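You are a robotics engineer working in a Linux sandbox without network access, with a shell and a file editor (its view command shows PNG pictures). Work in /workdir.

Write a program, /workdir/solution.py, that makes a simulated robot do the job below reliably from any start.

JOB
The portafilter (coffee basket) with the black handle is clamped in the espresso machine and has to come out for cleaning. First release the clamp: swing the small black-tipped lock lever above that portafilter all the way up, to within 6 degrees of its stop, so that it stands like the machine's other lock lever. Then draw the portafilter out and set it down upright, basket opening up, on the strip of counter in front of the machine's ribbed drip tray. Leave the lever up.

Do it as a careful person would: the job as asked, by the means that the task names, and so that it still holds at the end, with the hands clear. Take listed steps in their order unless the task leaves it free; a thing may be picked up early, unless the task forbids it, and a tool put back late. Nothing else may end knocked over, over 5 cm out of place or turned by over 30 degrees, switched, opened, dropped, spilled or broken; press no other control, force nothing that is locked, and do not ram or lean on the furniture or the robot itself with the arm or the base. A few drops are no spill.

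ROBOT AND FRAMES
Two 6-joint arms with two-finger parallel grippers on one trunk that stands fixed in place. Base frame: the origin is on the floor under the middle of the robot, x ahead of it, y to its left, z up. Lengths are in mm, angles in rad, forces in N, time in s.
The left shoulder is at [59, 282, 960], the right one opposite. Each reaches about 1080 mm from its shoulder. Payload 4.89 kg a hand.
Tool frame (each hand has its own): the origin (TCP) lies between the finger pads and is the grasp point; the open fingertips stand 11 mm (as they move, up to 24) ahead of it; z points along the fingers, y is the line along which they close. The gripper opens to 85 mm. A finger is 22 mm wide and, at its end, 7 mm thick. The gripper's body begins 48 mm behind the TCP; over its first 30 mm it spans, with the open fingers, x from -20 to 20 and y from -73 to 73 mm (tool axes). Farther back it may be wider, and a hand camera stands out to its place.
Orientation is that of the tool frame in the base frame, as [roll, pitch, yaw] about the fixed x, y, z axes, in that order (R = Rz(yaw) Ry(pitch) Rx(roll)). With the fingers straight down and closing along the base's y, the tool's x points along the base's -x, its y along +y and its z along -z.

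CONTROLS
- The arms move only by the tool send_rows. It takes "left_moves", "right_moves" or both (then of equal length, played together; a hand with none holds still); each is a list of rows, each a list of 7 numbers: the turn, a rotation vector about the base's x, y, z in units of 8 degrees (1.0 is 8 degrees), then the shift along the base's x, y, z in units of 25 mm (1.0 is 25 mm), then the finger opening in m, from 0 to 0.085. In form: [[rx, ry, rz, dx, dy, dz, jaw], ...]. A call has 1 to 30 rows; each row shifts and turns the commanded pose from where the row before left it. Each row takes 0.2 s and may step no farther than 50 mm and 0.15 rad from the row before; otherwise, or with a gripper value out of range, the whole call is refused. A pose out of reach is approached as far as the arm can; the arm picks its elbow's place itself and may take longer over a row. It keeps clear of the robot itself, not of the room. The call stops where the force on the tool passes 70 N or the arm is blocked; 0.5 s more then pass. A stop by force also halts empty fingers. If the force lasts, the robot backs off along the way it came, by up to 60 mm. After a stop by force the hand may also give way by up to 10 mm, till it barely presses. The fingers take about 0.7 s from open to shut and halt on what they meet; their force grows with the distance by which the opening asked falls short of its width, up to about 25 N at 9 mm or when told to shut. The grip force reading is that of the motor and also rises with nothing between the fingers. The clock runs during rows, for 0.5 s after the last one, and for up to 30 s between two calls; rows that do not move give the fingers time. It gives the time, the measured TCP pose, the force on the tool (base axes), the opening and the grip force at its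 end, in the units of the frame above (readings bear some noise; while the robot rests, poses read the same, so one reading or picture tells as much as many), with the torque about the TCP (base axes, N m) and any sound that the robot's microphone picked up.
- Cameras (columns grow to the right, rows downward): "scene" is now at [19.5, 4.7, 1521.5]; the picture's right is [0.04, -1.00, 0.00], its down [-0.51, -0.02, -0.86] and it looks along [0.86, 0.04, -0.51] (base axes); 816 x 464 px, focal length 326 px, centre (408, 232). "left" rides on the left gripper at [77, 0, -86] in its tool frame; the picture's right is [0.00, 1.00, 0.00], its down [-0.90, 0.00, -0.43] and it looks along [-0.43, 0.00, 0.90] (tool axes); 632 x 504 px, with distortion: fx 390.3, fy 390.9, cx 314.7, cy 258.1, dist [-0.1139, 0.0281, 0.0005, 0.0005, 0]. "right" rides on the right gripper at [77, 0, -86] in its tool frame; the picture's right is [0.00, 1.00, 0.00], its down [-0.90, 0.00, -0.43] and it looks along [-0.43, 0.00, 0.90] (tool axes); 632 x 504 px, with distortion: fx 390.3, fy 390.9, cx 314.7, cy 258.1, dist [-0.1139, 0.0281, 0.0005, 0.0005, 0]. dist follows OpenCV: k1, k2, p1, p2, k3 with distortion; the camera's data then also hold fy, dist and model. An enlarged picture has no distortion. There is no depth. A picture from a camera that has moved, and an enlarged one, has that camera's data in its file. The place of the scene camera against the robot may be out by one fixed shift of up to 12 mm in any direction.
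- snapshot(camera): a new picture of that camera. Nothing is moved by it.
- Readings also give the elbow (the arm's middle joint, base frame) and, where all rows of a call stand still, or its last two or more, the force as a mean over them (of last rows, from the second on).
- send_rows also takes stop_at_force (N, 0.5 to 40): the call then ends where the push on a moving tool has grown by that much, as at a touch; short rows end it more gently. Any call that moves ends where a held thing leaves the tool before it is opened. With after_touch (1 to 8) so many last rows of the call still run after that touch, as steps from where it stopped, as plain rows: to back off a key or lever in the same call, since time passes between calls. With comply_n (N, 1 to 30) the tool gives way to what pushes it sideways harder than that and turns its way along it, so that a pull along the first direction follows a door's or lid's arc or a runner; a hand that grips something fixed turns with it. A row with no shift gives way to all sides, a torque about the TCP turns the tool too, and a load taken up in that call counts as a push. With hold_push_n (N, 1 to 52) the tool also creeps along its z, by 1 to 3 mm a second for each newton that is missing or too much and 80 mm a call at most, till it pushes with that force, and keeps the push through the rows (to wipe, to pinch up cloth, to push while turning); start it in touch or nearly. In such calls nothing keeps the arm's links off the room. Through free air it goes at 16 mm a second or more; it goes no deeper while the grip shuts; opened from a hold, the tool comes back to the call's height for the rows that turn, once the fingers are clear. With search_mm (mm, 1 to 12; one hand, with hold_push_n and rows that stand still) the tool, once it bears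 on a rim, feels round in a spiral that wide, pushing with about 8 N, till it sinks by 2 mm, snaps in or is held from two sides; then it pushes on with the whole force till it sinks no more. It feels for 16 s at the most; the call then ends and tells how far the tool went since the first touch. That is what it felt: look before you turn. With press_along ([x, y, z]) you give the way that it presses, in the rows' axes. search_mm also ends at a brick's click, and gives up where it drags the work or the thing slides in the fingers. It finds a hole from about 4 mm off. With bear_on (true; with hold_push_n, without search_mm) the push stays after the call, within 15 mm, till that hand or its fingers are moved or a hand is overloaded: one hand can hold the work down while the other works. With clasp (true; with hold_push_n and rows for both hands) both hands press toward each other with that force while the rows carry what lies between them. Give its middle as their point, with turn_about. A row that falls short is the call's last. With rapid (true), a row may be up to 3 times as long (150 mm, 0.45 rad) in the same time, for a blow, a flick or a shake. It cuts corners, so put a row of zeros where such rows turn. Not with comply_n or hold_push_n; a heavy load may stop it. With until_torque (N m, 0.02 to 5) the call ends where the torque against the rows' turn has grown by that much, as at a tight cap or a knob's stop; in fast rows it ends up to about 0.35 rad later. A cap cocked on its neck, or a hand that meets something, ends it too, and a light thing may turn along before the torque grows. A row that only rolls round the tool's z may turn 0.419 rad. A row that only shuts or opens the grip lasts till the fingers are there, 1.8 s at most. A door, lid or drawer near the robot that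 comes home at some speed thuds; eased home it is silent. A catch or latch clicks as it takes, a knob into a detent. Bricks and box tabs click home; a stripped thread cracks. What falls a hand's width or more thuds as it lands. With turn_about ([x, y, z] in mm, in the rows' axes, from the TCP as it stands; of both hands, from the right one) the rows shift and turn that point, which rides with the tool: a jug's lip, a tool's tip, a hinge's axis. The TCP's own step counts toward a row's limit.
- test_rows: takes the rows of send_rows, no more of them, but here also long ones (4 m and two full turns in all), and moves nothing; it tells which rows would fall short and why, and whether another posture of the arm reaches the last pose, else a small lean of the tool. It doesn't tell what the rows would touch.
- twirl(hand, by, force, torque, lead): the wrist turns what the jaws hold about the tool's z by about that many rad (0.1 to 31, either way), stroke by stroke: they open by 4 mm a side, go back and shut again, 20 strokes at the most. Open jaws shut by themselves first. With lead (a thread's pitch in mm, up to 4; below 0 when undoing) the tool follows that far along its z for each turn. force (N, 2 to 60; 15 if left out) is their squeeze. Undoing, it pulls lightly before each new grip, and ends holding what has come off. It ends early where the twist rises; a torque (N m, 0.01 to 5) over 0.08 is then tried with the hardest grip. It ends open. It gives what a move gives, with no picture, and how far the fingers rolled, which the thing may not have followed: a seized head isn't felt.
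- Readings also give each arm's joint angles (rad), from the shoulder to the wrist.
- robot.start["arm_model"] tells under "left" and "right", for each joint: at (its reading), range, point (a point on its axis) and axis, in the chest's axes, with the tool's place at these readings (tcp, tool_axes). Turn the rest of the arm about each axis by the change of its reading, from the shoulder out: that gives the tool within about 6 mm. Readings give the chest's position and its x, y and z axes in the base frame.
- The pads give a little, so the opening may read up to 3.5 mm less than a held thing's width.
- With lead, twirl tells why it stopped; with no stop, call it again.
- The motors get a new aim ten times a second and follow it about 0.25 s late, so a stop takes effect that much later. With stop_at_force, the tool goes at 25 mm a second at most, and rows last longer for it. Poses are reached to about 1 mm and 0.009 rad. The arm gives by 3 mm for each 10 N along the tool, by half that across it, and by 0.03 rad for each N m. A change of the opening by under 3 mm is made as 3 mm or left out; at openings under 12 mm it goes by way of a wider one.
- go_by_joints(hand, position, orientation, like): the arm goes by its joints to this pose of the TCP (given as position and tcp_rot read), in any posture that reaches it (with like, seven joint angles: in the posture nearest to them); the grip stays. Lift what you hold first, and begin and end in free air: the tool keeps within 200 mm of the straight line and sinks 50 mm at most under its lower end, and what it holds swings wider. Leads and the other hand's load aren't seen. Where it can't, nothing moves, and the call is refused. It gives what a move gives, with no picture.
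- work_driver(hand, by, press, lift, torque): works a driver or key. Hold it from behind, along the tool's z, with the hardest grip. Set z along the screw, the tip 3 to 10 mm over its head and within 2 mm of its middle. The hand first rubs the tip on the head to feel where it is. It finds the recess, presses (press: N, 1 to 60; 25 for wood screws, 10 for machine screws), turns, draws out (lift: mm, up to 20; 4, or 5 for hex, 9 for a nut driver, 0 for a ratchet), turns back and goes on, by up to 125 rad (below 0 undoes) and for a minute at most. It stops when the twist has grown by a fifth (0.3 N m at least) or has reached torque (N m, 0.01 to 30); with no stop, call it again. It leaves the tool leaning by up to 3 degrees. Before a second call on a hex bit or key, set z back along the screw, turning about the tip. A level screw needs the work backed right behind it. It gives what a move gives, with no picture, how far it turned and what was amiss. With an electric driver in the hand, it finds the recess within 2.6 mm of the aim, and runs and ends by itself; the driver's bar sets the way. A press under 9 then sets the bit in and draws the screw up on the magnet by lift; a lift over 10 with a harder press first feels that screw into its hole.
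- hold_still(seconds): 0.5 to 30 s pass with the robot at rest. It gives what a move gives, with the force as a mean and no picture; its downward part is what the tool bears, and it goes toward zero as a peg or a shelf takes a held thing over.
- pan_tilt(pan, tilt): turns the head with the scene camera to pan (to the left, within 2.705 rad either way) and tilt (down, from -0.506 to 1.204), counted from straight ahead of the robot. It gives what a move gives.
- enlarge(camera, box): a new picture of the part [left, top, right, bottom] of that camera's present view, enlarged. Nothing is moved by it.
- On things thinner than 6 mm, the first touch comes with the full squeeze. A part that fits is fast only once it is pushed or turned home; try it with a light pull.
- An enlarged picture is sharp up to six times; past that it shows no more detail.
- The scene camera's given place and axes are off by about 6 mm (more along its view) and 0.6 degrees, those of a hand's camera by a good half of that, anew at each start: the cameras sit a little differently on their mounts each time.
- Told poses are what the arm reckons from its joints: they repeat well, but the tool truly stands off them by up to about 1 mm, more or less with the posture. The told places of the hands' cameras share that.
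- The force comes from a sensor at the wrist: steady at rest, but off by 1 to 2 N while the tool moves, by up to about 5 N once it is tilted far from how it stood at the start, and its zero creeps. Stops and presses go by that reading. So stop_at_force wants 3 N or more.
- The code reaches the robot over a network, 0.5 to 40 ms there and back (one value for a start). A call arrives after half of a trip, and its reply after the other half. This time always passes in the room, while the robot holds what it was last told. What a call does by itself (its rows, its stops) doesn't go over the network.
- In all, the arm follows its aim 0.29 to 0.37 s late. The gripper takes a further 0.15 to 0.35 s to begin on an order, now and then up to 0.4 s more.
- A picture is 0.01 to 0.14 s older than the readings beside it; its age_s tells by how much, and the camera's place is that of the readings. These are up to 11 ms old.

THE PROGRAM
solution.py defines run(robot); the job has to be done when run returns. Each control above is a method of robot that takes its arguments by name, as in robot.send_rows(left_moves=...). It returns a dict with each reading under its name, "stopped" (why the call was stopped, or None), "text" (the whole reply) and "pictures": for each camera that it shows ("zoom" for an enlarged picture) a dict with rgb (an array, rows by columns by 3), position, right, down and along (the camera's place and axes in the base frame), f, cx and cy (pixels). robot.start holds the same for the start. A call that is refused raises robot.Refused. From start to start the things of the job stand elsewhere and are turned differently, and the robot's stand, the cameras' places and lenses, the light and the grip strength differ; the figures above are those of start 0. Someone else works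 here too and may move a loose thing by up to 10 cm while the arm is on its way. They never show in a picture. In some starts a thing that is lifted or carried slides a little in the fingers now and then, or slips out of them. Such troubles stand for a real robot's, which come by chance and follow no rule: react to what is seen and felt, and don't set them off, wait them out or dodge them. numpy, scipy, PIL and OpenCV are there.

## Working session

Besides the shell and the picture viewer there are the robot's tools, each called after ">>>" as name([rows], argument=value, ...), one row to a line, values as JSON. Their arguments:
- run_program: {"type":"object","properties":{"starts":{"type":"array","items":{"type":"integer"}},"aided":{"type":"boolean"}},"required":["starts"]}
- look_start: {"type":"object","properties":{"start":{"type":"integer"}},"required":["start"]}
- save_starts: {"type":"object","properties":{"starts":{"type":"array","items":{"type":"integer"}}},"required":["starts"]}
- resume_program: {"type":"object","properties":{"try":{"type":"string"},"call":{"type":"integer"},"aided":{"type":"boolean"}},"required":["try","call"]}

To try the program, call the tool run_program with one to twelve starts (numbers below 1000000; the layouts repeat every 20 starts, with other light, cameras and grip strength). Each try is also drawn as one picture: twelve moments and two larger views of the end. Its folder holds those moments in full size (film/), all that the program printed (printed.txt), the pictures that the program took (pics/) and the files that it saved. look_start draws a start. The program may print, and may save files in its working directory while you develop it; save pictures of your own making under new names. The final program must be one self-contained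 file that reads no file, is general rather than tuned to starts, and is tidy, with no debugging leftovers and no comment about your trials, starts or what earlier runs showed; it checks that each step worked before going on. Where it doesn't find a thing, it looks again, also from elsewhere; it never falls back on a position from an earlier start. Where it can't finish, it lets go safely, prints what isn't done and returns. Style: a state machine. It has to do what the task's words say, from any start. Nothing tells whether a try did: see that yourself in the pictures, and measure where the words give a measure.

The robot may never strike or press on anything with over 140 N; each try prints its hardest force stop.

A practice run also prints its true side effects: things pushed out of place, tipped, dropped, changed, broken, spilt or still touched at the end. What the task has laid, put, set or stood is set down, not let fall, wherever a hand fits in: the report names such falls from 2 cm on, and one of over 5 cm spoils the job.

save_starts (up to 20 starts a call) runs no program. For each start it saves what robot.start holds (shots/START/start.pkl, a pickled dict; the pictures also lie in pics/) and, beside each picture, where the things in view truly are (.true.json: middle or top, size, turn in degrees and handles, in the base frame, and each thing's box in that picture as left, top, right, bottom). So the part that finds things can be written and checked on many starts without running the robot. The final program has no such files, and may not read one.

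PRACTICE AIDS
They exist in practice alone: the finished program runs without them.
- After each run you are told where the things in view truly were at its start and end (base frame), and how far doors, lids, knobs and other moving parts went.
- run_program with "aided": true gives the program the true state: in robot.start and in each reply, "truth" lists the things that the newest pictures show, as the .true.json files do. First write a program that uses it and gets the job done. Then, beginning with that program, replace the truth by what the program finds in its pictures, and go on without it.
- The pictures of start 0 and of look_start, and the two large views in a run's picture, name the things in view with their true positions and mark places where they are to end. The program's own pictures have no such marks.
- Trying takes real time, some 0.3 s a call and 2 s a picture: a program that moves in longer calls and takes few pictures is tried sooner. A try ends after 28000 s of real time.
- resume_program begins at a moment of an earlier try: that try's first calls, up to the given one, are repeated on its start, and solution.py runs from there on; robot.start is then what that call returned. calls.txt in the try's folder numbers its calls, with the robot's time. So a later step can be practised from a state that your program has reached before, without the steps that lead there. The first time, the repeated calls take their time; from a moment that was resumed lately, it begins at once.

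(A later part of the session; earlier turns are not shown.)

```bash
cd /workdir && wc -l main.py && sed -n 1,330p main.py
```

```text
910 main.py
"""Unclamp the black-handled portafilter, draw it out and stand it in front of the drip tray.

Lengths are in mm and angles in degrees, except where they go to or come from the robot.

Machine frame: the origin lies midway between the two lock levers' pivots, x points into the
machine, y to the left and z up.
Portafilter frame: the origin lies in the basket's middle at the height of the handle's axis,
and x points from the handle to the basket.
"""
import copy
from enum import Enum, auto

import cv2
import numpy as np
from scipy.spatial.transform import Rotation

# The espresso machine and the counter it stands on (machine frame).
PANEL_X, PANEL_HALF, PANEL_LOW, PANEL_HIGH = 5.0, 345.0, 35.7, 135.2
KEY_X, KEY_Z, KEYS_HALF_WIDTH, KEY_HALF_HEIGHT = -5.0, 76.0, 47.3, 11.4
GROUP_Y = 125.0
LEVER_DOWN, LEVER_UP = -31.2, 23.8
KNOB_PROFILE = [(-58.8, 7.1), (-87.9, 11.5), (-99.5, 7.6)]
SEAT_X, SEAT_Z, OFF_SHELF_X = 67.0, -124.8, -32.0
TRAY_Z, TRAY_FRONT, TRAY_BACK, TRAY_HALF = -266.0, -93.0, 187.0, 352.0
COUNTER_Z, COUNTER_FRONT = -335.0, -223.0
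OBSTACLES = np.array([  # boxes by their low and high corners
    [(COUNTER_FRONT, -1500, -1500), (500, 1500, COUNTER_Z)],
    [(TRAY_FRONT, -TRAY_HALF, COUNTER_Z), (TRAY_BACK, TRAY_HALF, TRAY_Z)],
    [(-250, -1500, COUNTER_Z), (TRAY_FRONT, -270, -225)],  # things beside the strip's ends
    [(-250, 400, COUNTER_Z), (TRAY_FRONT, 1500, -225)],
    [(170, -380, COUNTER_Z), (500, 380, 0)],  # back wall
    [(-18, -400, -40), (500, 400, 210)],  # head
    [(18, -172, -152), (190, 172, 0)],  # groups and shelves
    [(-59, -294, -170), (0, -266, 150)],  # steam wand
    [(-97, -138, 0), (0, -112, 50)],  # right lever, raised
    [(-97, 112, 0), (0, 138, 50)]])  # left lever, raised

# The portafilter (its own frame), and how it is held and stood (machine frame).
HANDLE_PROFILE = [(-153.0, 9.6), (-140.0, 13.1), (-110.0, 12.7), (-70.0, 11.1), (-52.5, 6.3)]
HANDLE_MIDDLE, HANDLE_HEIGHT, RIM_Z = -105.0, 20.0, 14.0
GRIP_X, GRIP_WIDTHS = -94.0, (17.0, 33.0)
PINCHES = [(pitch, twist) for twist in (0, 15, -15, 35, -35)  # the tool against the handle
           for pitch in (25, 42, 55) if pitch > 25 or twist == 0]
CARRY_HEIGHT = 15.0
EDGE_INSET, EDGE_HEADING = 51.0, 31.0
SPOT_X, SPOT_HEADING, SPOTS_ACROSS = -146.0, 66.0, (150, 190, 110)

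# The robot.
JAW_OPEN, JAW_AROUND_HANDLE, JAW_SHUT = 85.0, 50.0, 0.0
FINGER_REACH, FINGER_HALF_WIDTH = 24.0, 11.0
WRIST_BEHIND_TCP, LINK_RADIUS = 242.0, 45.0
HAND_BALLS = np.array([(0, 32, 8, 15), (0, -32, 8, 15), (0, 45, -55, 20), (0, -45, -55, 20),
                       (0, 0, -100, 38), (76, 0, -100, 24)])
CAMERA_UP_POSTURE = [0.0, -0.4, 0.0, 1.9, -0.2, -1.57, 0.0]
HAND_MOUNT_SPREAD = [3.0, 3.0, 7.0, 0.35, 0.35, 0.35]

LEVER_TOLERANCE = 3.0
LEVER_FORCES = (12, 25, 40)
MIN_SUPPORT = 0.45
MAX_VISITS = 12


# ---------------------------------------------------------------------------- geometry

def turned(x=0.0, y=0.0, z=0.0):
    """The rotation matrix of a rotation vector given in degrees."""
    return Rotation.from_rotvec([x, y, z], degrees=True).as_matrix()


class Pose:
    """A rigid placement; a @ b is the placement b, given in a's frame, in a's parent frame."""

    def __init__(self, place, axes=None):
        self.place = np.array(place, float)
        self.axes = np.eye(3) if axes is None else axes

    @classmethod
    def upright(cls, x, y, z, heading=0.0):
        return cls([x, y, z], turned(z=heading))

    @property
    def heading(self):
        return np.degrees(np.arctan2(self.axes[1, 0], self.axes[0, 0]))

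    def __matmul__(self, other):
        return Pose(self.apply(other.place), self.axes @ other.axes)

    def apply(self, points):
        return np.asarray(points) @ self.axes.T + self.place

    def inverse(self):
        return Pose(-self.place @ self.axes, self.axes.T)

    def shifted(self, by):
        return Pose(self.place + by, self.axes)

    def way_to(self, other):
        """The shift and the rotation vector (rad) that lead to the other pose."""
        return other.place - self.place, Rotation.from_matrix(other.axes @ self.axes.T).as_rotvec()


def tool_pose(place, heading=0.0, pitch=0.0, roll=0.0):
    """A tool pose with the hand camera on top and the fingers pitched down along a heading."""
    level = np.array([[0.0, 0.0, 1.0], [0.0, -1.0, 0.0], [1.0, 0.0, 0.0]])
    return Pose(place, turned(z=heading) @ turned(y=pitch) @ turned(x=roll) @ level)


def cradle_grip(side):
    """One finger under the handle and one over it (portafilter frame).

    This bears the heavy basket without friction, but needs free room under the handle.
    """
    return tool_pose([GRIP_X, 0, 0], -side * 35, 0, side * 90)


def pinch_grip(pitch):
    """The fingers on the handle's sides, their tips just off the ground (portafilter frame)."""
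    sin, cos = np.sin(np.radians(pitch)), np.cos(np.radians(pitch))
    above_axis = FINGER_REACH * sin + FINGER_HALF_WIDTH * cos + 3 - HANDLE_HEIGHT
    return tool_pose([GRIP_X, 0, 0], 0, pitch) @ Pose([0, 0, -above_axis / sin])


def is_cradle(grip):
    return abs(grip.axes[2, 1]) > 0.5


def twisted(portafilter, angle):
    """The portafilter turned about the upright through the place where it is gripped."""
    return portafilter @ Pose.upright(GRIP_X, 0, 0, angle) @ Pose([-GRIP_X, 0, 0])


def drawn_back(tool):
    """The tool pose from which a grip is approached, with the fingers clear of the handle."""
    if is_cradle(tool):
        return tool @ Pose([0, 0, -80])
    return (tool @ Pose([0, 0, -30])).shifted([0, 0, 35])


def hovering(tool):
    """The tool moved into the free air in front of the machine and above the counter's edge."""
    return Pose([min(tool.place[0], -225), tool.place[1], -170], tool.axes)


def lever_pose(side, angle):
    return Pose([0, side * GROUP_Y, 0], turned(y=angle))


def seat_pose(side):
    return Pose([SEAT_X, side * GROUP_Y, SEAT_Z])


def is_on_strip(portafilter):
    """Whether it lies on the counter in front of the tray, with the handle not sticking out."""
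    x, y, z = portafilter.apply([(0, 0, 0), (HANDLE_PROFILE[0][0], 0, 0)]).T
    return np.all((x > COUNTER_FRONT + np.array([35, 0])) & (abs(y) < TRAY_HALF) & (z < TRAY_Z))


def carry_way(start, goal):
    """Portafilter poses from a start to above a goal, low over the tray or the counter."""
    x, y, z = start.place
    goal_x, goal_y, _ = goal.place
    level = (TRAY_Z if z > TRAY_Z else COUNTER_Z) + HANDLE_HEIGHT + CARRY_HEIGHT
    way = [Pose([x, y if z < level else (y + goal_y) / 2, level], start.axes)]
    if abs(goal_x - x) > 80:
        way.append(Pose([x, goal_y, level], goal.axes))
    return way + [Pose([goal_x, goal_y, level], goal.axes)]


def lathe(profile):
    """Surface points of a body that is round about x, from its (x, radius) profile."""
    around = np.linspace(0, 2 * np.pi, 24, endpoint=False)
    return np.array([(x, r * np.cos(a), r * np.sin(a)) for x, r in profile for a in around])


def panel_outline():
    """Corners and edges of the dark panel and its two rows of light keys."""
    loops = [[(PANEL_X, -PANEL_HALF, PANEL_LOW), (PANEL_X, PANEL_HALF, PANEL_LOW),
              (PANEL_X, PANEL_HALF, PANEL_HIGH), (PANEL_X, -PANEL_HALF, PANEL_HIGH)]]
    for y in (-GROUP_Y, GROUP_Y):
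        loops.append([(KEY_X, y + a * KEYS_HALF_WIDTH, KEY_Z + b * KEY_HALF_HEIGHT)
                      for a, b in ((1, 1), (1, -1), (-1, -1), (-1, 1))])
    corners, edges = [], []
    for loop in np.array(loops):
        for start, end in zip(loop, np.roll(loop, -1, axis=0)):
            pieces = int(np.linalg.norm(end - start) // 35) + 1
            edges += [(len(corners) + i, len(corners) + i + 1) for i in range(pieces)]
            corners += list(np.linspace(start, end, pieces + 1))
    return np.array(corners), np.array(edges)


PANEL, PANEL_EDGES = panel_outline()
KNOB = lathe(KNOB_PROFILE)
HANDLE = lathe(HANDLE_PROFILE)


# ---------------------------------------------------------------------------- vision

class Picture:
    """A camera picture as log brightness, with the camera's geometry."""

    def __init__(self, shot):
        self.camera = Pose(shot["position"],
                           np.column_stack([shot["right"], shot["down"], shot["along"]]))
        self.focal = np.array([shot["f"], shot.get("fy", shot["f"])])
        self.centre = np.array([shot["cx"], shot["cy"]]) - 0.5
        self.distortion = shot.get("dist", np.zeros(5))
        grey = np.mean(shot["rgb"], axis=2, dtype=np.float32)
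        self.shade = np.log(cv2.GaussianBlur(grey, (0, 0), 0.8) + 40)

    def remounted(self, mount):
        """The picture with its camera shifted by mount[:3] and turned by mount[3:]."""
        picture = copy.copy(self)
        picture.camera = self.camera @ Pose(mount[:3], turned(*mount[3:]))
        return picture

    def project(self, points):
        """The pixels of base-frame points."""
        local = self.camera.inverse().apply(points)
        depth = np.maximum(local[..., 2], 1)
        x, y = local[..., 0] / depth, local[..., 1] / depth
        k1, k2, p1, p2, k3 = self.distortion
        r2 = np.minimum(x * x + y * y, 4)
        radial = 1 + r2 * (k1 + r2 * (k2 + r2 * k3))
        bent = [x * radial + 2 * p1 * x * y + p2 * (r2 + 2 * x * x),
                y * radial + 2 * p2 * x * y + p1 * (r2 + 2 * y * y)]
        return np.stack(bent, axis=-1) * self.focal + self.centre

    def sample(self, pixels):
        """The shade at a grid of pixels; NaN outside the picture."""
        pixels = np.clip(pixels, -10, 10000).astype(np.float32)
        return cv2.remap(self.shade, pixels, None, cv2.INTER_LINEAR, borderValue=np.nan)

    def flatten(self, frame, x, y, z):
        """The shade over a grid of points of a frame, with the mean shade where unseen."""
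        points = frame.apply(np.stack(np.broadcast_arrays(x, y, z), axis=-1))
        return np.nan_to_num(self.sample(self.project(points)), nan=self.shade.mean())

    def outline(self, pose, shape):
        """How the panel, a knob or the handle would lie in this picture."""
        return self, self.project(pose.apply(shape)), PANEL_EDGES if shape is PANEL else None


class EdgeMatch:
    """Points along an outline, each paired with the nearest step from dark to light.

    Without edges, the outline is the convex hull of the pixels.
    """

    def __init__(self, picture, pixels, edges, reach):
        if edges is None:
            hull = cv2.convexHull(pixels.astype(np.float32), returnPoints=False).ravel()
            edges = np.column_stack([hull, np.roll(hull, -1)])
        runs = pixels[edges[:, 1]] - pixels[edges[:, 0]]
        lengths = np.maximum(np.linalg.norm(runs, axis=1), 1e-6)
        spans = np.clip(lengths, 0.5, 200)
        ends = np.cumsum(spans)
        stations = np.arange(0.1, ends[-1], 4)
        edge = np.searchsorted(ends, stations)
        self.ends = edges[edge]
        self.share = ((ends[edge] - stations) / spans[edge])[:, None]
        self.normals = runs[edge, ::-1] * [1, -1] / lengths[edge, None]

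        points = self.points(pixels)
        across = np.arange(-reach - 5, reach + 3)[:, None] * self.normals[:, None]
        profiles = picture.sample(points[:, None] + across)
        self.seen = np.isfinite(profiles).all(axis=1)
        windows = np.lib.stride_tricks.sliding_window_view(np.nan_to_num(profiles), 8, axis=1)
        steps = windows[..., 6:].mean(axis=-1) - windows[..., :5].max(axis=-1)
        best = (steps * (1 - 0.5 * np.linspace(-1, 1, 2 * reach + 1) ** 2)).argmax(axis=1)
        each = np.arange(len(best))
        slopes = np.maximum(np.diff(windows[each, best, 3:], axis=1), 1e-4) ** 2
        offsets = best - reach + slopes @ [-1.5, -0.5, 0.5, 1.5] / slopes.sum(axis=1)
        self.found = self.seen & (steps[each, best] > 0.12)
        self.targets = points + offsets[:, None] * self.normals

    def points(self, pixels):
        return pixels[self.ends[:, 0]] * self.share + pixels[self.ends[:, 1]] * (1 - self.share)

    def errors(self, pixels):
        return ((self.points(pixels) - self.targets) * self.normals).sum(axis=1)[self.found]

    def support(self, pixels):
        """The share of the outline in view that lies on an edge of the picture."""
        return np.sum(np.abs(self.errors(pixels)) < 2) / max(self.seen.sum(), 15)


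def fit_outlines(outlines, guess, spread, reaches=(24, 16, 12, 8, 5, 4, 3)):
    """Adjust values about a guess till outlines(values) lie on their pictures' edges.

    Returns the values and each outline's support.
    """
    def values(change):
        return np.asarray(guess, float) + change * spread

    def errors(change):
        pairs = zip(matches, outlines(values(change)))
        return np.concatenate([match.errors(pixels) for match, (_, pixels, _) in pairs])

    identity = np.eye(len(guess))
    change = np.zeros(len(guess))
    for reach in reaches:
        matches = [EdgeMatch(*outline, reach) for outline in outlines(values(change))]
        error = errors(change)
        slopes = np.column_stack([(errors(change + d) - error) / 1e-3 for d in 1e-3 * identity])
        step = np.zeros(len(guess))
        for scale in np.geomspace(reach, reach / 4, 15):
            weighted = slopes.T * 0.25 / (1 + ((error + slopes @ step) / scale) ** 2)
            step = -np.linalg.solve(weighted @ slopes + identity, weighted @ error + change)
        change = change + step
    pairs = zip(matches, outlines(values(change)))
    return values(change), np.array([match.support(pixels) for match, (_, pixels, _) in pairs])


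def best_of(results):
    """Of (thing, score) pairs, the one with the highest score."""
    return max(results, key=lambda result: result[1], default=(None, 0))


def search_panel(picture, around, depths, headings, reach_y, reach_z, half_width):
    """Slide the panel's pattern over upright planes near a pose: (machine pose, likeness)."""
    cell = 4
    y, z = np.meshgrid(np.arange(-half_width, half_width + 1, cell), np.arange(-28, 145, cell))
    pattern = np.ones(y.shape, np.float32)
    pattern[(abs(y) < PANEL_HALF) & (z > PANEL_LOW) & (z < PANEL_HIGH)] = 0
    pattern[(abs(abs(y) - GROUP_Y) < KEYS_HALF_WIDTH) & (abs(z - KEY_Z) < 13)] = 0.6
    pattern[(abs(y) < 52) & (abs(z - KEY_Z) < 18)] = -0.4  # the display
    pattern[(abs(y) < 42) & (abs(z - KEY_Z) < 11)] = 0.4  # its digits
    pattern = cv2.GaussianBlur(pattern, (0, 0), 1)

    y, z = np.meshgrid(np.arange(y.min() - reach_y, y.max() + reach_y + 1, cell),
```

```bash
cd /workdir && ls; ls runs 2>/dev/null | tail -30
```

```text
__pycache__
aided_v1.py
ba.npy
ba.py
clear.py
collect_v1.py
devlib.py
devtail.py
ed1.py
edlib.py
exp1.py
exphead.py
kin.py
main.py
main_v1.py
main_v2.py
main_v3.py
meas.py
mont.py
pics
runs
shots
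solution.py
start0
summ.sh
t1.py
t10.py
t2.py
t3.py
t4.py
t5.py
t6.py
t7.py
t8.py
t9.py
v
vis.py
015_start70
016_start70
016_start86
016_start91
016_start95
017_start95
018_start100
018_start101
018_start102
018_start70
018_start86
018_start95
019_start100
020_start100
021_start100
022_start100
023_start100
024_start100
024_start70
024_start86
024_start91
025_start70
026_start103
026_start104
026_start105
026_start107
026_start108
026_start109
026_start110
026_start112
```

```bash
cd /workdir && sed -n 330,640p main.py
```

```text
    y, z = np.meshgrid(np.arange(y.min() - reach_y, y.max() + reach_y + 1, cell),
                       np.arange(z.min() - reach_z, z.max() + reach_z + 1, cell))
    found = []
    for heading in headings:
        for depth in depths:
            plane = around @ Pose.upright(depth, 0, 0, heading)
            flat = cv2.GaussianBlur(picture.flatten(plane, PANEL_X, y, z), (0, 0), 1)
            scores = cv2.matchTemplate(flat - flat.mean(), pattern, cv2.TM_CCOEFF_NORMED)
            _, likeness, _, (column, row) = cv2.minMaxLoc(scores)
            offset = Pose([0, column * cell - reach_y, row * cell - reach_z])
            found.append((plane @ offset, likeness))
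    return best_of(found)


def fit_panel(picture, machine):
    """The machine's pose as this one picture has it, and the support for it."""
    values, support = fit_outlines(
        lambda v: [picture.outline(machine @ Pose(v[:3], turned(*v[3:])), PANEL)],
        np.zeros(6), [30, 20, 20, 0.4, 0.2, 3])
    return machine @ Pose.upright(*values[:3], values[5]), support[0]


def fit_lever(picture, machine, side):
    """A lock lever's angle above the level, and the support for it."""
    def outlines(v):
        return [picture.outline(machine @ lever_pose(side, v[0]).shifted(v[1:]), KNOB)]

    fits = [fit_outlines(outlines, [angle, 0, 0, 0], [6, 0.3, 1, 0.1], (12, 8, 5, 3))
            for angle in np.linspace(LEVER_DOWN, LEVER_UP, 12)]
    return best_of((values[0], support[0]) for values, support in fits)


def fit_handle(picture, machine, portafilter, spread):
    """Refine the portafilter's pose (machine frame) by its handle: (pose, support)."""
    middle = Pose([HANDLE_MIDDLE, 0, 0])

    def moved(v):
        return portafilter @ middle @ Pose.upright(*v) @ middle.inverse()

    values, support = fit_outlines(lambda v: [picture.outline(machine @ moved(v), HANDLE)],
                                   np.zeros(4), spread)
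    return moved(values), support[0]


def dark_bars(picture, machine, x, y, z):
    """Portafilter poses whose handle would be one of the darkest short bars over a 3 mm grid."""
    flat = picture.flatten(machine, x, y, z)
    dx, dy = np.mgrid[-81:82:3, -81:82:3]
    headings, contrasts = np.arange(-90, 90, 10), []
    for heading in np.radians(headings):
        along = abs(dx * np.cos(heading) + dy * np.sin(heading))
        across = dy * np.cos(heading) - dx * np.sin(heading)
        patches = [(along < 42) & (abs(across - offset) < 8) for offset in (0, -28, 28)]
        patches.append((abs(along - 70) < 9) & (abs(across) < 12))
        bar, *around = [cv2.filter2D(flat, -1, patch / patch.sum()) for patch in patches]
        contrasts.append((np.min(around, axis=0) + np.mean(around, axis=0)) / 2 - bar)
    contrast, heading = np.max(contrasts, axis=0), headings[np.argmax(contrasts, axis=0)]
    peaks = (contrast == cv2.dilate(contrast, np.ones((15, 15)))) & (contrast > 0.1)
    peaks = sorted(zip(*np.nonzero(peaks)), key=lambda peak: -contrast[peak])
    return [Pose.upright(x[peak], y[peak], z, heading[peak] + flip) @ Pose([-HANDLE_MIDDLE, 0, 0])
            for peak in peaks for flip in (0, 180)]


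def search_portafilter(picture, machine, near, reach):
    """The portafilter's pose on the counter or the tray, within reach of a pose, or None."""
    middle = near.apply([HANDLE_MIDDLE, 0, 0])
    x, y = np.mgrid[-reach:reach:3, -reach:reach:3] + middle[:2, None, None]
    found = []
    for level, front, back in ((COUNTER_Z, COUNTER_FRONT, TRAY_FRONT - 20),
                               (TRAY_Z, TRAY_FRONT, TRAY_BACK)):
        guesses = [guess for guess in dark_bars(picture, machine, x, y, level + HANDLE_HEIGHT)
                   if front - 20 < guess.place[0] < back + 20]
        fits = [fit_handle(picture, machine, guess @ Pose([shift, 0, 0]), [8, 8, 0.5, 8])
                for guess in guesses[:8] for shift in (-12, 0, 12)]
        found += [fit for fit in fits if front < fit[0].place[0] < back]
    pose, support = best_of(found)
    return pose if support > 0.6 else None


def opens_upward(picture, portafilter):
    """Whether the basket shows its mirroring inner wall rather than its even bottom."""
    x, y = np.mgrid[-24:25, -24:25]
    return picture.flatten(portafilter, x, y, RIM_Z)[np.hypot(x, y) < 24].std() > 0.17


def is_bare(picture, machine, y_from, y_to):
    """Whether nothing stands on this stretch of the strip in front of the tray."""
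    x, y = np.mgrid[COUNTER_FRONT + 25:TRAY_FRONT - 25:2, min(y_from, y_to):max(y_from, y_to):2]
    flat = cv2.GaussianBlur(picture.flatten(machine, x, y, COUNTER_Z), (0, 0), 1)
    return np.sum(cv2.morphologyEx(flat, cv2.MORPH_GRADIENT, np.ones((5, 5))) > 0.3) < 40


# ---------------------------------------------------------------------------- motion

class ArmModel:
    """An arm's kinematics in the chest's frame, to tell where its links would be."""

    def __init__(self, model):
        self.joints = list(zip(model["at"], np.array(model["point"]), np.array(model["axis"])))
        self.limits = np.array(model["range"])
        self.tool = Pose(model["tcp"], np.array(model["tool_axes"]).T)

    def forward(self, angles):
        """The tool's pose, and a point on each joint's axis with that axis."""
        link, points, axes = Pose([0, 0, 0]), [], []
        for angle, (reading, point, axis) in zip(angles, self.joints):
            points.append(link.apply(point))
            axes.append(link.axes @ axis)
            link = link @ Pose(point, turned(*axis * np.degrees(angle - reading))) @ Pose(-point)
        return link @ self.tool, np.array(points), np.array(axes)

    def solve(self, pose, angles):
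        """Joint angles near the given ones that reach the pose, or None."""
        for _ in range(40):
            tool, points, axes = self.forward(angles)
            shift, turn = tool.way_to(pose)
            error = np.r_[shift / 300, turn]
            if abs(error).max() < 2e-3:
                return angles
            slopes = np.c_[np.cross(axes, tool.place - points) / 300, axes]
            step = slopes @ np.linalg.solve(slopes.T @ slopes + 1e-4 * np.eye(6), error)
            angles = np.clip(angles + step * min(1, 0.4 / abs(step).max()), *self.limits.T)
        return None

    def balls(self, angles):
        """Middles and radii of balls that cover the forearm, the wrist and the hand."""
        tool, points, _ = self.forward(angles)
        bends = [*points[3:6], tool.apply([0, 0, -WRIST_BEHIND_TCP]), tool.apply([0, 0, -130])]
        links = np.concatenate([np.linspace(a, b, 10) for a, b in zip(bends, bends[1:])])
        return (np.r_[links, tool.apply(HAND_BALLS[:, :3])],
                np.r_[np.full(len(links), LINK_RADIUS + 10), HAND_BALLS[:, 3]])


class Rig:
    """The robot with its latest readings; moves are given as base-frame tool poses."""

    def __init__(self, robot):
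        self.robot = robot
        self.readings = dict(robot.start)

    def call(self, control, **arguments):
        reply = getattr(self.robot, control)(**arguments)
        self.readings.update(reply)
        return reply

    def pose(self, hand):
        axes = Rotation.from_euler("xyz", self.readings[f"{hand}_tcp_rot"]).as_matrix()
        return Pose(self.readings[f"{hand}_position"], axes)

    def width(self, hand):
        return self.readings[f"{hand}_width"]

    def look(self, camera):
        return Picture(self.call("snapshot", camera=camera)["pictures"][camera])

    def look_closer(self, overview, points):
        """An enlarged scene picture of the part of the overview that holds these points."""
        pixels = np.clip(overview.project(points), 10, np.array(overview.shade.shape[::-1]) - 10)
        box = [int(v) for v in (*pixels.min(axis=0) - 10, *pixels.max(axis=0) + 10)]
        return Picture(self.call("enlarge", camera="scene", box=box)["pictures"]["zoom"])

    def rows(self, hand, poses, jaw, step, swing):
        """Rows that lead straight from pose to pose, each within step (mm) and swing (rad)."""
        rows, last = [], self.pose(hand)
        for pose in poses:
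            shift, turn = last.way_to(pose)
            count = int(max(np.linalg.norm(shift) / step, np.linalg.norm(turn) / swing)) + 1
            row = np.r_[turn / np.radians(8) / count, shift / 25 / count, jaw / 1000]
            rows += [row.tolist()] * count
            last = pose
        return rows

    def reaches(self, hand, poses, jaw):
        rows = self.rows(hand, poses, jaw, np.inf, np.inf)
        return "fall short" not in self.robot.test_rows(**{f"{hand}_moves": rows})["text"]

    def follow(self, hand, poses, jaw, step=25.0, swing=0.12, **options):
        """Move through the poses; returns why the move stopped, or None."""
        rows = self.rows(hand, poses, jaw, step, swing)
        for first in range(0, len(rows), 30):
            reply = self.call("send_rows", **{f"{hand}_moves": rows[first:first + 30]}, **options)
            if reply["stopped"]:
                return reply["stopped"]
        shift, turn = self.pose(hand).way_to(poses[-1])
        arrived = np.linalg.norm(shift) < 10 and np.linalg.norm(turn) < 0.1
        return None if arrived else "it fell short of its pose"

    def set_jaw(self, hand, jaw):
        self.call("send_rows", **{f"{hand}_moves": [[0.0] * 6 + [jaw / 1000]]})

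    def go_camera_up(self, hand, pose):
        """Go to a pose by the joints, flipping the wrist over; returns whether it got there."""
        try:
            self.call("go_by_joints", hand=hand, position=pose.place.tolist(),
                      orientation=Rotation.from_matrix(pose.axes).as_euler("xyz").tolist(),
                      like=CAMERA_UP_POSTURE)
        except self.robot.Refused:
            return False
        return np.linalg.norm(self.pose(hand).place - pose.place) < 15

    def clearance(self, hand, machine, poses):
        """The arm's least distance from the obstacles at these machine-frame tool poses.

        It is below zero where the arm would touch one or can't reach.
        """
        arm = ArmModel(self.readings["arm_model"][hand])
        chest = machine.inverse() @ Pose(self.readings["chest position"],
                                         np.transpose(self.readings["chest axes"]))
        angles, least = np.array(self.readings[f"{hand}_joint angles"]), np.inf
        for pose in poses:
            angles = arm.solve(chest.inverse() @ pose, angles)
            if angles is None:
                return -np.inf
            middles, radii = arm.balls(angles)
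            middles = chest.apply(middles)[:, None]
            gaps = middles - np.clip(middles, OBSTACLES[:, 0], OBSTACLES[:, 1])
            least = min(least, np.min(np.linalg.norm(gaps, axis=2) - radii[:, None]))
        return least


# ---------------------------------------------------------------------------- the job

class State(Enum):
    CLEAR_VIEW = auto()
    FIND_MACHINE = auto()
    TURN_WRIST = auto()
    SURVEY = auto()
    RAISE_LEVER = auto()
    CHECK_LEVER = auto()
    GRASP = auto()
    DRAW_OUT = auto()
    CARRY = auto()
    SET_DOWN = auto()
    LET_GO = auto()
    INSPECT = auto()
    PICK_UP = auto()
    DONE = auto()


class CannotFinish(Exception):
    """The job can't go on; the message says why."""


class Job:
    """One method per state: it does the step, checks it and returns the next state."""

    def __init__(self, robot):
        self.rig = Rig(robot)
        self.visits = dict.fromkeys(State, 0)
        self.machine = None  # its pose in the base frame
        self.side = None  # the portafilter's group: 1 left, -1 right
        self.hand = None  # the hand on that side
        self.mount = np.zeros(6)  # that hand camera's shift and turn from its told pose
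        self.jaw = JAW_OPEN
        self.lever_up = False
        self.spots = []  # the y of free places on the strip, best first
        self.grip = None  # the tool's pose in the portafilter frame
        self.goal = None  # where the portafilter is being carried to
        self.portafilter = None  # its last known pose, once it has left its seat
        self.placed = False  # whether it was last set down rather than lost

    def step(self, state):
        self.visits[state] += 1
        if self.visits[state] > MAX_VISITS:
            raise CannotFinish(f"the step {state.name} keeps failing")
        return getattr(self, state.name.lower())()

    # Helpers; their poses are in the machine frame.

    def tool(self):
        return self.machine.inverse() @ self.rig.pose(self.hand)

    def at(self, x, out, z, inward=0.0, pitch=0.0, roll=0.0):
        """A tool pose, `out` from the machine's middle toward the working arm's side."""
        return tool_pose([x, self.side * out, z], -self.side * inward, pitch, roll)

    def standby(self):
        """A tool pose in free air in front of the group, from which every step can begin."""
        return self.at(-225, 120, -140, 25, 40)

    def move(self, *poses, **options):
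        poses = [self.machine @ pose for pose in poses]
        return self.rig.follow(self.hand, poses, self.jaw, **options)

    def travel(self, *poses, **options):
        """Move through free air, where nothing should be met."""
        stopped = self.move(*poses, **options)
        if stopped:
            raise CannotFinish(f"the arm was stopped on its way ({stopped})")

    def has_room(self, *poses):
        """Whether the arm can go through these poses, clear of the room and of the robot."""
        return (self.rig.clearance(self.hand, self.machine, poses) > 3
                and self.rig.reaches(self.hand, [self.machine @ pose for pose in poses], self.jaw))

    def set_jaw(self, jaw):
        self.jaw = jaw
        self.rig.set_jaw(self.hand, jaw)

    def holds_handle(self):
        return self.jaw == JAW_SHUT and GRIP_WIDTHS[0] < self.rig.width(self.hand) < GRIP_WIDTHS[1]

    def take_handle(self, target):
        """Close in on the handle and grip it; backs off and returns False where that fails."""
        opening = self.jaw
        self.travel(drawn_back(target))
        if not self.move(target, step=5, stop_at_force=7):
            self.set_jaw(JAW_SHUT)
            if self.holds_handle():
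                return True
            self.set_jaw(opening)
```

```bash
cd /workdir && sed -n 640,910p main.py; cat devtail.py; cat summ.sh; cat exphead.py exp1.py
```

```text
            self.set_jaw(opening)
        self.travel(drawn_back(target), step=10)
        self.travel(hovering(self.tool()))
        return False

    def look_from(self, pose):
        """A hand camera picture from a pose, taken once the arm has come to rest there."""
        self.travel(pose, pose)
        return self.rig.look(self.hand).remounted(self.mount)

    def scene_views(self):
        """Look with the head this way and that; yields what each look finds of the machine.

        That is the whole picture, the enlarged machine and the machine's pose in both.
        """
        bearing = np.arctan2(self.machine.place[1], self.machine.place[0]) if self.machine else 0
        for pan, tilt in ((0, 0.55), (0.2, 0.45), (-0.2, 0.65), (0.6, 0.55), (-0.6, 0.55)):
            self.rig.call("pan_tilt", pan=float(bearing + pan), tilt=tilt)
            overview = self.rig.look("scene")
            ahead = Pose.upright(0, 0, overview.camera.place[2] - 220, np.degrees(bearing + pan))
            machine, likeness = search_panel(overview, ahead, range(450, 1001, 20),
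                                             range(-32, 33, 8), 400, 200, 368)
            if likeness < 0.7:
                continue
            bounds = [(x, y, z) for y in (-TRAY_HALF, TRAY_HALF)
                      for x, z in ((0, PANEL_HIGH), (COUNTER_FRONT, COUNTER_Z))]
            picture = self.rig.look_closer(overview, machine.apply(bounds))
            machine, support = fit_panel(picture, machine)
            if support > MIN_SUPPORT:
                yield overview, picture, machine

    def goal_from(self, start):
        """Where the present grip takes the portafilter.

        The cradle grip lets go at the counter's edge. The pinch only shifts it: on the tray to
        the edge where it can be cradled, and on the counter to lie along the strip.
        """
        cradled = is_cradle(self.grip)
        if not cradled and start.place[2] < TRAY_Z:
            return Pose.upright(SPOT_X, self.spots[0], COUNTER_Z + HANDLE_HEIGHT,
                                -self.side * SPOT_HEADING)
        edge, level = (COUNTER_FRONT, COUNTER_Z) if cradled else (TRAY_FRONT, TRAY_Z)
        return Pose.upright(edge + EDGE_INSET, self.spots[0], level + HANDLE_HEIGHT,
                            -self.side * EDGE_HEADING)

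    # States.

    def clear_view(self):
        """Draw both hands back and apart, out of the scene camera's way."""
        for hand, place in (("left", [290, 420, 1370]), ("right", [290, -420, 1370])):
            if self.rig.follow(hand, [Pose(place, self.rig.pose(hand).axes)], JAW_OPEN):
                raise CannotFinish(f"the {hand} arm met something while drawing back")
        return State.FIND_MACHINE

    def find_machine(self):
        """Find the machine, the group that holds the black handle, and room on the strip."""
        for _, picture, machine in self.scene_views():
            side, support = best_of(
                (side, fit_handle(picture, machine, seat_pose(side), [3, 5, 5, 2])[1])
                for side in (1, -1))
            self.spots = [y for y in -side * np.array(SPOTS_ACROSS)
                          if is_bare(picture, machine, y + side * 220, y - side * 50)]
            if support > MIN_SUPPORT and self.spots:
                self.machine, self.side = machine, side
                self.hand = "left" if side > 0 else "right"
                return State.TURN_WRIST
        raise CannotFinish("the machine with the black handle and a free strip wasn't found")

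    def turn_wrist(self):
        """Point the fingers at the machine, well away from it, with the camera on top."""
        for out, z, inward in ((170, -50, 15), (200, -70, 25), (140, -30, 10)):
            if self.rig.go_camera_up(self.hand, self.machine @ self.at(-245, out, z, inward, 5)):
                return State.SURVEY
        raise CannotFinish("the arm found no way to face the machine")

    def survey(self):
        """Measure the machine's pose and the hand camera's mount together, from three views."""
        def outlines(v):
            pose = machine @ Pose.upright(*v[:4])
            parts = ((pose, PANEL), (pose @ seat_pose(self.side), HANDLE),
                     (pose @ lever_pose(self.side, v[4]), KNOB))
            return [view.remounted(v[5:]).outline(*part) for part in parts for view in views]

        for out, z in ((125, 0), (150, -12), (105, 12)):
            views = [self.look_from(self.at(-215, out, z + 30, inward=25))]
            machine, likeness = search_panel(views[0], self.machine, range(-40, 41, 8),
                                             range(-4, 5, 2), 48, 48, 188)
            if likeness < 0.6:
                continue
            views += [self.look_from(self.at(-200, out, z - 60, inward=5, roll=roll))
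                      for roll in (55, -55)]
            values, support = fit_outlines(outlines, [0, 0, 0, 0, LEVER_DOWN, *self.mount],
                                           [20, 20, 20, 3, 3, *HAND_MOUNT_SPREAD],
                                           (24, 24, 20, 16, 12, 8, 5, 4, 3, 3))
            panel, handle, knob = support.reshape(3, -1)
            if min(*panel, *handle) > MIN_SUPPORT:
                self.machine, self.mount = machine @ Pose.upright(*values[:4]), values[5:]
                return State.RAISE_LEVER if knob.mean() > MIN_SUPPORT else State.CHECK_LEVER
        raise CannotFinish("the hand camera couldn't measure the machine")

    def raise_lever(self):
        """Push the knob up from below with shut fingers, along its arc, to its stop."""
        attempt = self.visits[State.RAISE_LEVER] - 1
        if attempt >= len(LEVER_FORCES):
            raise CannotFinish("the lock lever doesn't go all the way up")
        arc = [tool_pose(lever_pose(self.side, angle).apply([-84, 0, 0]) - [0, 0, 24])
               for angle in np.linspace(LEVER_DOWN, LEVER_UP + 3, 8)]
        self.jaw = JAW_SHUT
        self.travel(arc[0].shifted([-70, 0, -12]))
        if not self.move(arc[0].shifted([0, 0, -12]), step=5, stop_at_force=10):
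            self.move(*arc, step=4.5, stop_at_force=LEVER_FORCES[attempt])
        tool = self.tool()
        self.travel(tool.shifted([-8, 0, -10]), tool.shifted([-80, 0, -10]), step=15)
        return State.CHECK_LEVER

    def check_lever(self):
        """Measure the lever's angle from above, where its knob stands out against the light band."""
        self.jaw = JAW_OPEN
        for out, z, inward in ((150, 25, 10), (190, 35, 25), (110, 15, 10)):
            picture = self.look_from(self.at(-190, out, z, inward))
            angle, support = fit_lever(picture, self.machine, self.side)
            if support > MIN_SUPPORT:
                self.lever_up = angle > LEVER_UP - LEVER_TOLERANCE
                if not self.lever_up:
                    return State.RAISE_LEVER
                return State.INSPECT if self.portafilter else State.GRASP
        raise CannotFinish("the lock lever wasn't found")

    def grasp(self):
        """Take the handle from behind, where the hand camera shows it on its shelf."""
        seat = seat_pose(self.side)
        self.jaw = JAW_AROUND_HANDLE
        for out, inward in ((160, 12), (200, 28), (110, 0)):
            picture = self.look_from(self.at(-165, out, -110, inward, 25))
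            portafilter, support = best_of(
                fit_handle(picture, self.machine, seat.shifted([-drawn, 0, 0]), [3, 1, 0.05, 1])
                for drawn in (0, 12, 24, 36))
            if support > MIN_SUPPORT:
                self.grip = cradle_grip(self.side)
                return State.DRAW_OUT if self.take_handle(portafilter @ self.grip) else State.GRASP
        if self.portafilter:
            raise CannotFinish("the portafilter is neither on its shelf, the tray nor the strip")
        self.portafilter = seat.shifted([OFF_SHELF_X - SEAT_X, 0, 0])
        return State.INSPECT

    def draw_out(self):
        """Slide the portafilter straight off its shelf; let go if it is still held fast."""
        start = self.tool()
        outside = start.shifted([OFF_SHELF_X + self.grip.place[0] - start.place[0], 0, 0])
        for lift, force in ((1.5, 15), (4, 15), (4, 22)):
            raised = outside.shifted([0, 0, lift])
            stopped = self.move(Pose([self.tool().place[0], *raised.place[1:]], raised.axes),
                                raised, step=5, stop_at_force=force)
            if start.place[0] - self.tool().place[0] > 20:
                self.portafilter = self.tool() @ self.grip.inverse()
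            if not self.holds_handle():
                break
            if not stopped:
                return State.CARRY
        return State.LET_GO

    def carry(self):
        """Carry the portafilter to above the place where this grip can stand it."""
        start = self.tool() @ self.grip.inverse()
        self.goal = self.goal_from(start)
        for pose in carry_way(start, self.goal):
            stopped = self.move(pose @ self.grip, step=16, swing=0.08)
            self.portafilter = self.tool() @ self.grip.inverse()
            if not self.holds_handle():
                return State.LET_GO
            if stopped:
                raise CannotFinish(f"the arm was stopped while carrying ({stopped})")
        return State.SET_DOWN

    def set_down(self):
        """Lower the portafilter till the counter or the tray bears it."""
        rest = self.goal @ self.grip
        self.move(rest.shifted([0, 0, 10]), step=5, stop_at_force=6)
        for force in (4.5, 8):
            self.move(rest.shifted([0, 0, -3]), step=2, stop_at_force=force)
            height = self.tool().place[2] - rest.place[2]
            if height < 5 or not self.holds_handle():
                break
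        if self.holds_handle() and height > CARRY_HEIGHT + 3:
            self.spots.pop(0)
            if not self.spots:
                raise CannotFinish("something is in the way wherever the portafilter could stand")
            return State.CARRY
        self.portafilter, self.placed = self.goal, self.holds_handle()
        return State.LET_GO

    def let_go(self):
        """Open the fingers and draw them off the handle."""
        self.set_jaw(JAW_AROUND_HANDLE)
        clear = drawn_back(self.tool())
        self.travel(clear, step=10)
        self.travel(hovering(clear))
        if self.placed and not is_on_strip(self.portafilter):
            return State.PICK_UP
        self.travel(self.standby())
        return State.CHECK_LEVER

    def inspect(self):
        """With the arm out of the way, see how the portafilter stands and that the lever is up."""
        self.jaw = JAW_OPEN
        self.travel(self.standby(), self.at(-215, 330, -90, 10, 45))
        for overview, _, machine in self.scene_views():
            for reach in (200, 450):
                _, y, _ = self.portafilter.apply([HANDLE_MIDDLE, 0, 0])
                bounds = [(x, y + aside, z) for aside in (-reach, reach)
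                          for x, z in ((SEAT_X, TRAY_Z), (COUNTER_FRONT - 80, COUNTER_Z))]
                closer = self.rig.look_closer(overview, machine.apply(bounds))
                found = search_portafilter(closer, machine, self.portafilter, reach)
                if found:
                    break
            else:
                continue
            self.portafilter = found
            if not opens_upward(closer, machine @ found):
                raise CannotFinish("the portafilter has fallen over")
            return State.DONE if self.placed and is_on_strip(found) else State.PICK_UP
        self.placed = False
        return State.GRASP

    def pick_up(self):
        """Take the portafilter from where the hand camera shows it on the tray or the counter."""
        self.jaw = JAW_OPEN
        views = (twisted(self.portafilter, twist) @ tool_pose([-160, 0, 72], pitch=25)
                 for twist in (0, 20, -20, 45, -45, 80, -80))
        for view in filter(self.has_room, views):
            found = search_portafilter(self.look_from(view), self.machine, self.portafilter, 120)
            if found:
                break
        else:
            return State.INSPECT
        self.portafilter, self.placed = found, False

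        cradles = [(cradle_grip(self.side), 0)] if found.place[2] > TRAY_Z else []
        for self.grip, twist in cradles + [(pinch_grip(pitch), twist) for pitch, twist in PINCHES]:
            start, goal = twisted(found, twist), self.goal_from(found)
            way = [pose @ self.grip for pose in (start, *carry_way(start, goal), goal)]
            if self.has_room(drawn_back(way[0]), *way):
                self.jaw = JAW_AROUND_HANDLE + abs(twist)
                if is_cradle(self.grip):
                    self.travel(hovering(drawn_back(way[0])))
                return State.CARRY if self.take_handle(way[0]) else State.INSPECT
        raise CannotFinish("the portafilter lies where the hand can't take it")

    def give_up(self, reason):
        """Put down what is held, free the hand and say what isn't done."""
        try:
            if self.holds_handle():
                tool = self.tool()
                lowest = Pose([*tool.place[:2], COUNTER_Z + HANDLE_HEIGHT], tool.axes)
                self.move(lowest, step=3, stop_at_force=5)
                self.let_go()
        except (CannotFinish, self.rig.robot.Refused) as trouble:
            print(f"The hand isn't clear: {trouble}")
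        undone = [] if self.lever_up else ["raising the lock lever"]
        undone += ["checking the end state" if self.placed else "standing the portafilter on the strip"]
        print(f"Not done: {' and '.join(undone)}, because {reason}.")


def run(robot):
    job = Job(robot)
    state = State.CLEAR_VIEW
    try:
        while state is not State.DONE:
            state = job.step(state)
    except (CannotFinish, robot.Refused) as reason:
        job.give_up(reason)


# ---- development logging
import pickle as _pk, time as _time
np.set_printoptions(precision=2,suppress=True,linewidth=200)
def _L(*a):
    with open('log.txt','a') as f: print(*a,file=f)
Pose.__repr__=lambda s:f'Pose({s.place},{s.heading:.1f})'
def _wrap(name):
    f=globals()[name]
    def g(*a,**k):
        t=_time.process_time(); r=f(*a,**k); _L('     ',name,r,f'{_time.process_time()-t:.1f}s'); return r
    globals()[name]=g
for _n in ('search_panel','fit_panel','fit_lever','search_portafilter','opens_upward'):
    if _n in globals(): _wrap(_n)
_bo=best_of
def best_of(r):
    import sys
    r=list(r); n=sys._getframe(1).f_code.co_name
    if n not in('search_panel','fit_lever'): _L('        best',n,[(a,round(float(b),2)) for a,b in sorted(r,key=lambda x:-x[1])[:7:3]])
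    return _bo(r)
_fo=fit_outlines
def fit_outlines(o,g,*a):
    r=_fo(o,g,*a)
    if len(g)>9: _L('      survey',r)
    return r
_call=Rig.call; _shots=[]; _cur=[None,None]; _cnt=[0]
def _c(s,control,**a):
    r=_call(s,control,**a); _cnt[0]+=1; j=_cur[1]
    h='left' if 'left_moves' in a or a.get('hand')=='left' else 'right'
    if r.get('pictures'):
        _shots.append(dict(state=_cur[0],pic=list(r['pictures'].values())[0],cam=list(r['pictures'])[0],truth=r.get('truth'),mount=j.mount,machine=j.machine and (j.machine.place,j.machine.axes),tool=(s.pose('right').place,s.pose('right').axes)))
        _pk.dump(_shots,open('data.pkl','wb'))
    else:
        odd={k:v for k,v in r.items() if not k.startswith(('left_','right_','left joints','right joints','chest','head','clock','text','truth','pictures','stopped'))}
        _L('  ',_cnt[0],control,r.get('clock'),j.tool().place if j.machine else r[h+'_position'],'F',r[h+'_contact_force'],'M',r[h+'_moment'],'w',r[h+'_width'],'g',r[h+'_finger_force'],(r['stopped'] or '')[:110],odd or '', 'LEANT' if 'leant' in r['text'] else '')
    return r
Rig.call=_c
_step=Job.step
def _s(s,state):
    _cur[:]=state.name,s; _L(state.name); r=_step(s,state)
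    if state.name in('FIND_MACHINE','SURVEY'): _L('   MACHINE',s.machine,s.mount,len(s.spots))
    if r.name=='DONE': _L('DONE')
    return r
Job.step=_s
for d in runs/$1_*; do echo "$d: $(grep -E '^[A-Z_]+$' $d/log.txt | cut -c1-3,7-8 | tr '\n' ' ' | sed 's/CLEVI FINAC TURRI SUR RAILE CHELE GRA DRAUT CAR SETWN LET PICP CAR SETWN LET CHELE INST DON/normal/') g=$(grep -A1 '^DRAW_OUT' $d/log.txt | grep -o ' g [0-9.]*' | head -1) reach=$(grep -c 'LEANT\|out of reach' $d/log.txt) lost=$(grep -c 'left the tool' $d/log.txt) $(grep '   MACHINE' $d/log.txt | tail -1 | cut -c12-50) $(cat $d/printed.txt)"; done

np.set_printoptions(precision=1,suppress=True,linewidth=200)
def setup(robot,x,y):
    j=Job(robot); j.machine=Pose.upright(x,y,1315,0); j.side=-1; j.hand='right'; j.jaw=50
    def rep(tag,cam='right'):
        r2=j.rig.call('snapshot',camera=cam); r=j.rig.readings
        t=[x for x in r2['truth'] if 'black portafilter' in str(x.get('name'))]
        t=t[0] if t else {}
        print(tag[:22],j.tool().place,r['right_contact_force'],r['right_moment'],r['right_width'],[t.get(k) for k in ('centre','tilt','foot_top_z')])
        return t
    return j,rep
def run(robot):
    j,rep=setup(robot,623,110)
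    def test(*poses,show=False):
        rows,last=[],j.rig.pose('right')
        for p in poses:
            p=j.machine@p; s,t=last.way_to(p); last=p
            rows.append(np.r_[t/np.radians(8),s/25,0.05].tolist())
        r=robot.test_rows(right_moves=rows)
        if show: print({k:str(v)[:300] for k,v in r.items() if not k.startswith(('left_','right_','chest','head'))})
        return 'short' not in r['text']
    pf=Pose.upright(-169,150,-315,25)
    test(drawn_back(pf@pinch_grip(25)).shifted([0,0,35]),show=True)
    test(pf@pinch_grip(25),show=True)
    for y in (-125,0,150,230):
      for h in (-20,0,25,35):
        pf=Pose.upright(-169,y,-315,h)
        print(y,h,[''.join('+' if test((pf@pinch_grip(p)).shifted([dx,0,35])) else '.' for dx in (-100,-80,-60,-40,-20,0,20)) for p in (25,42,55)])
```

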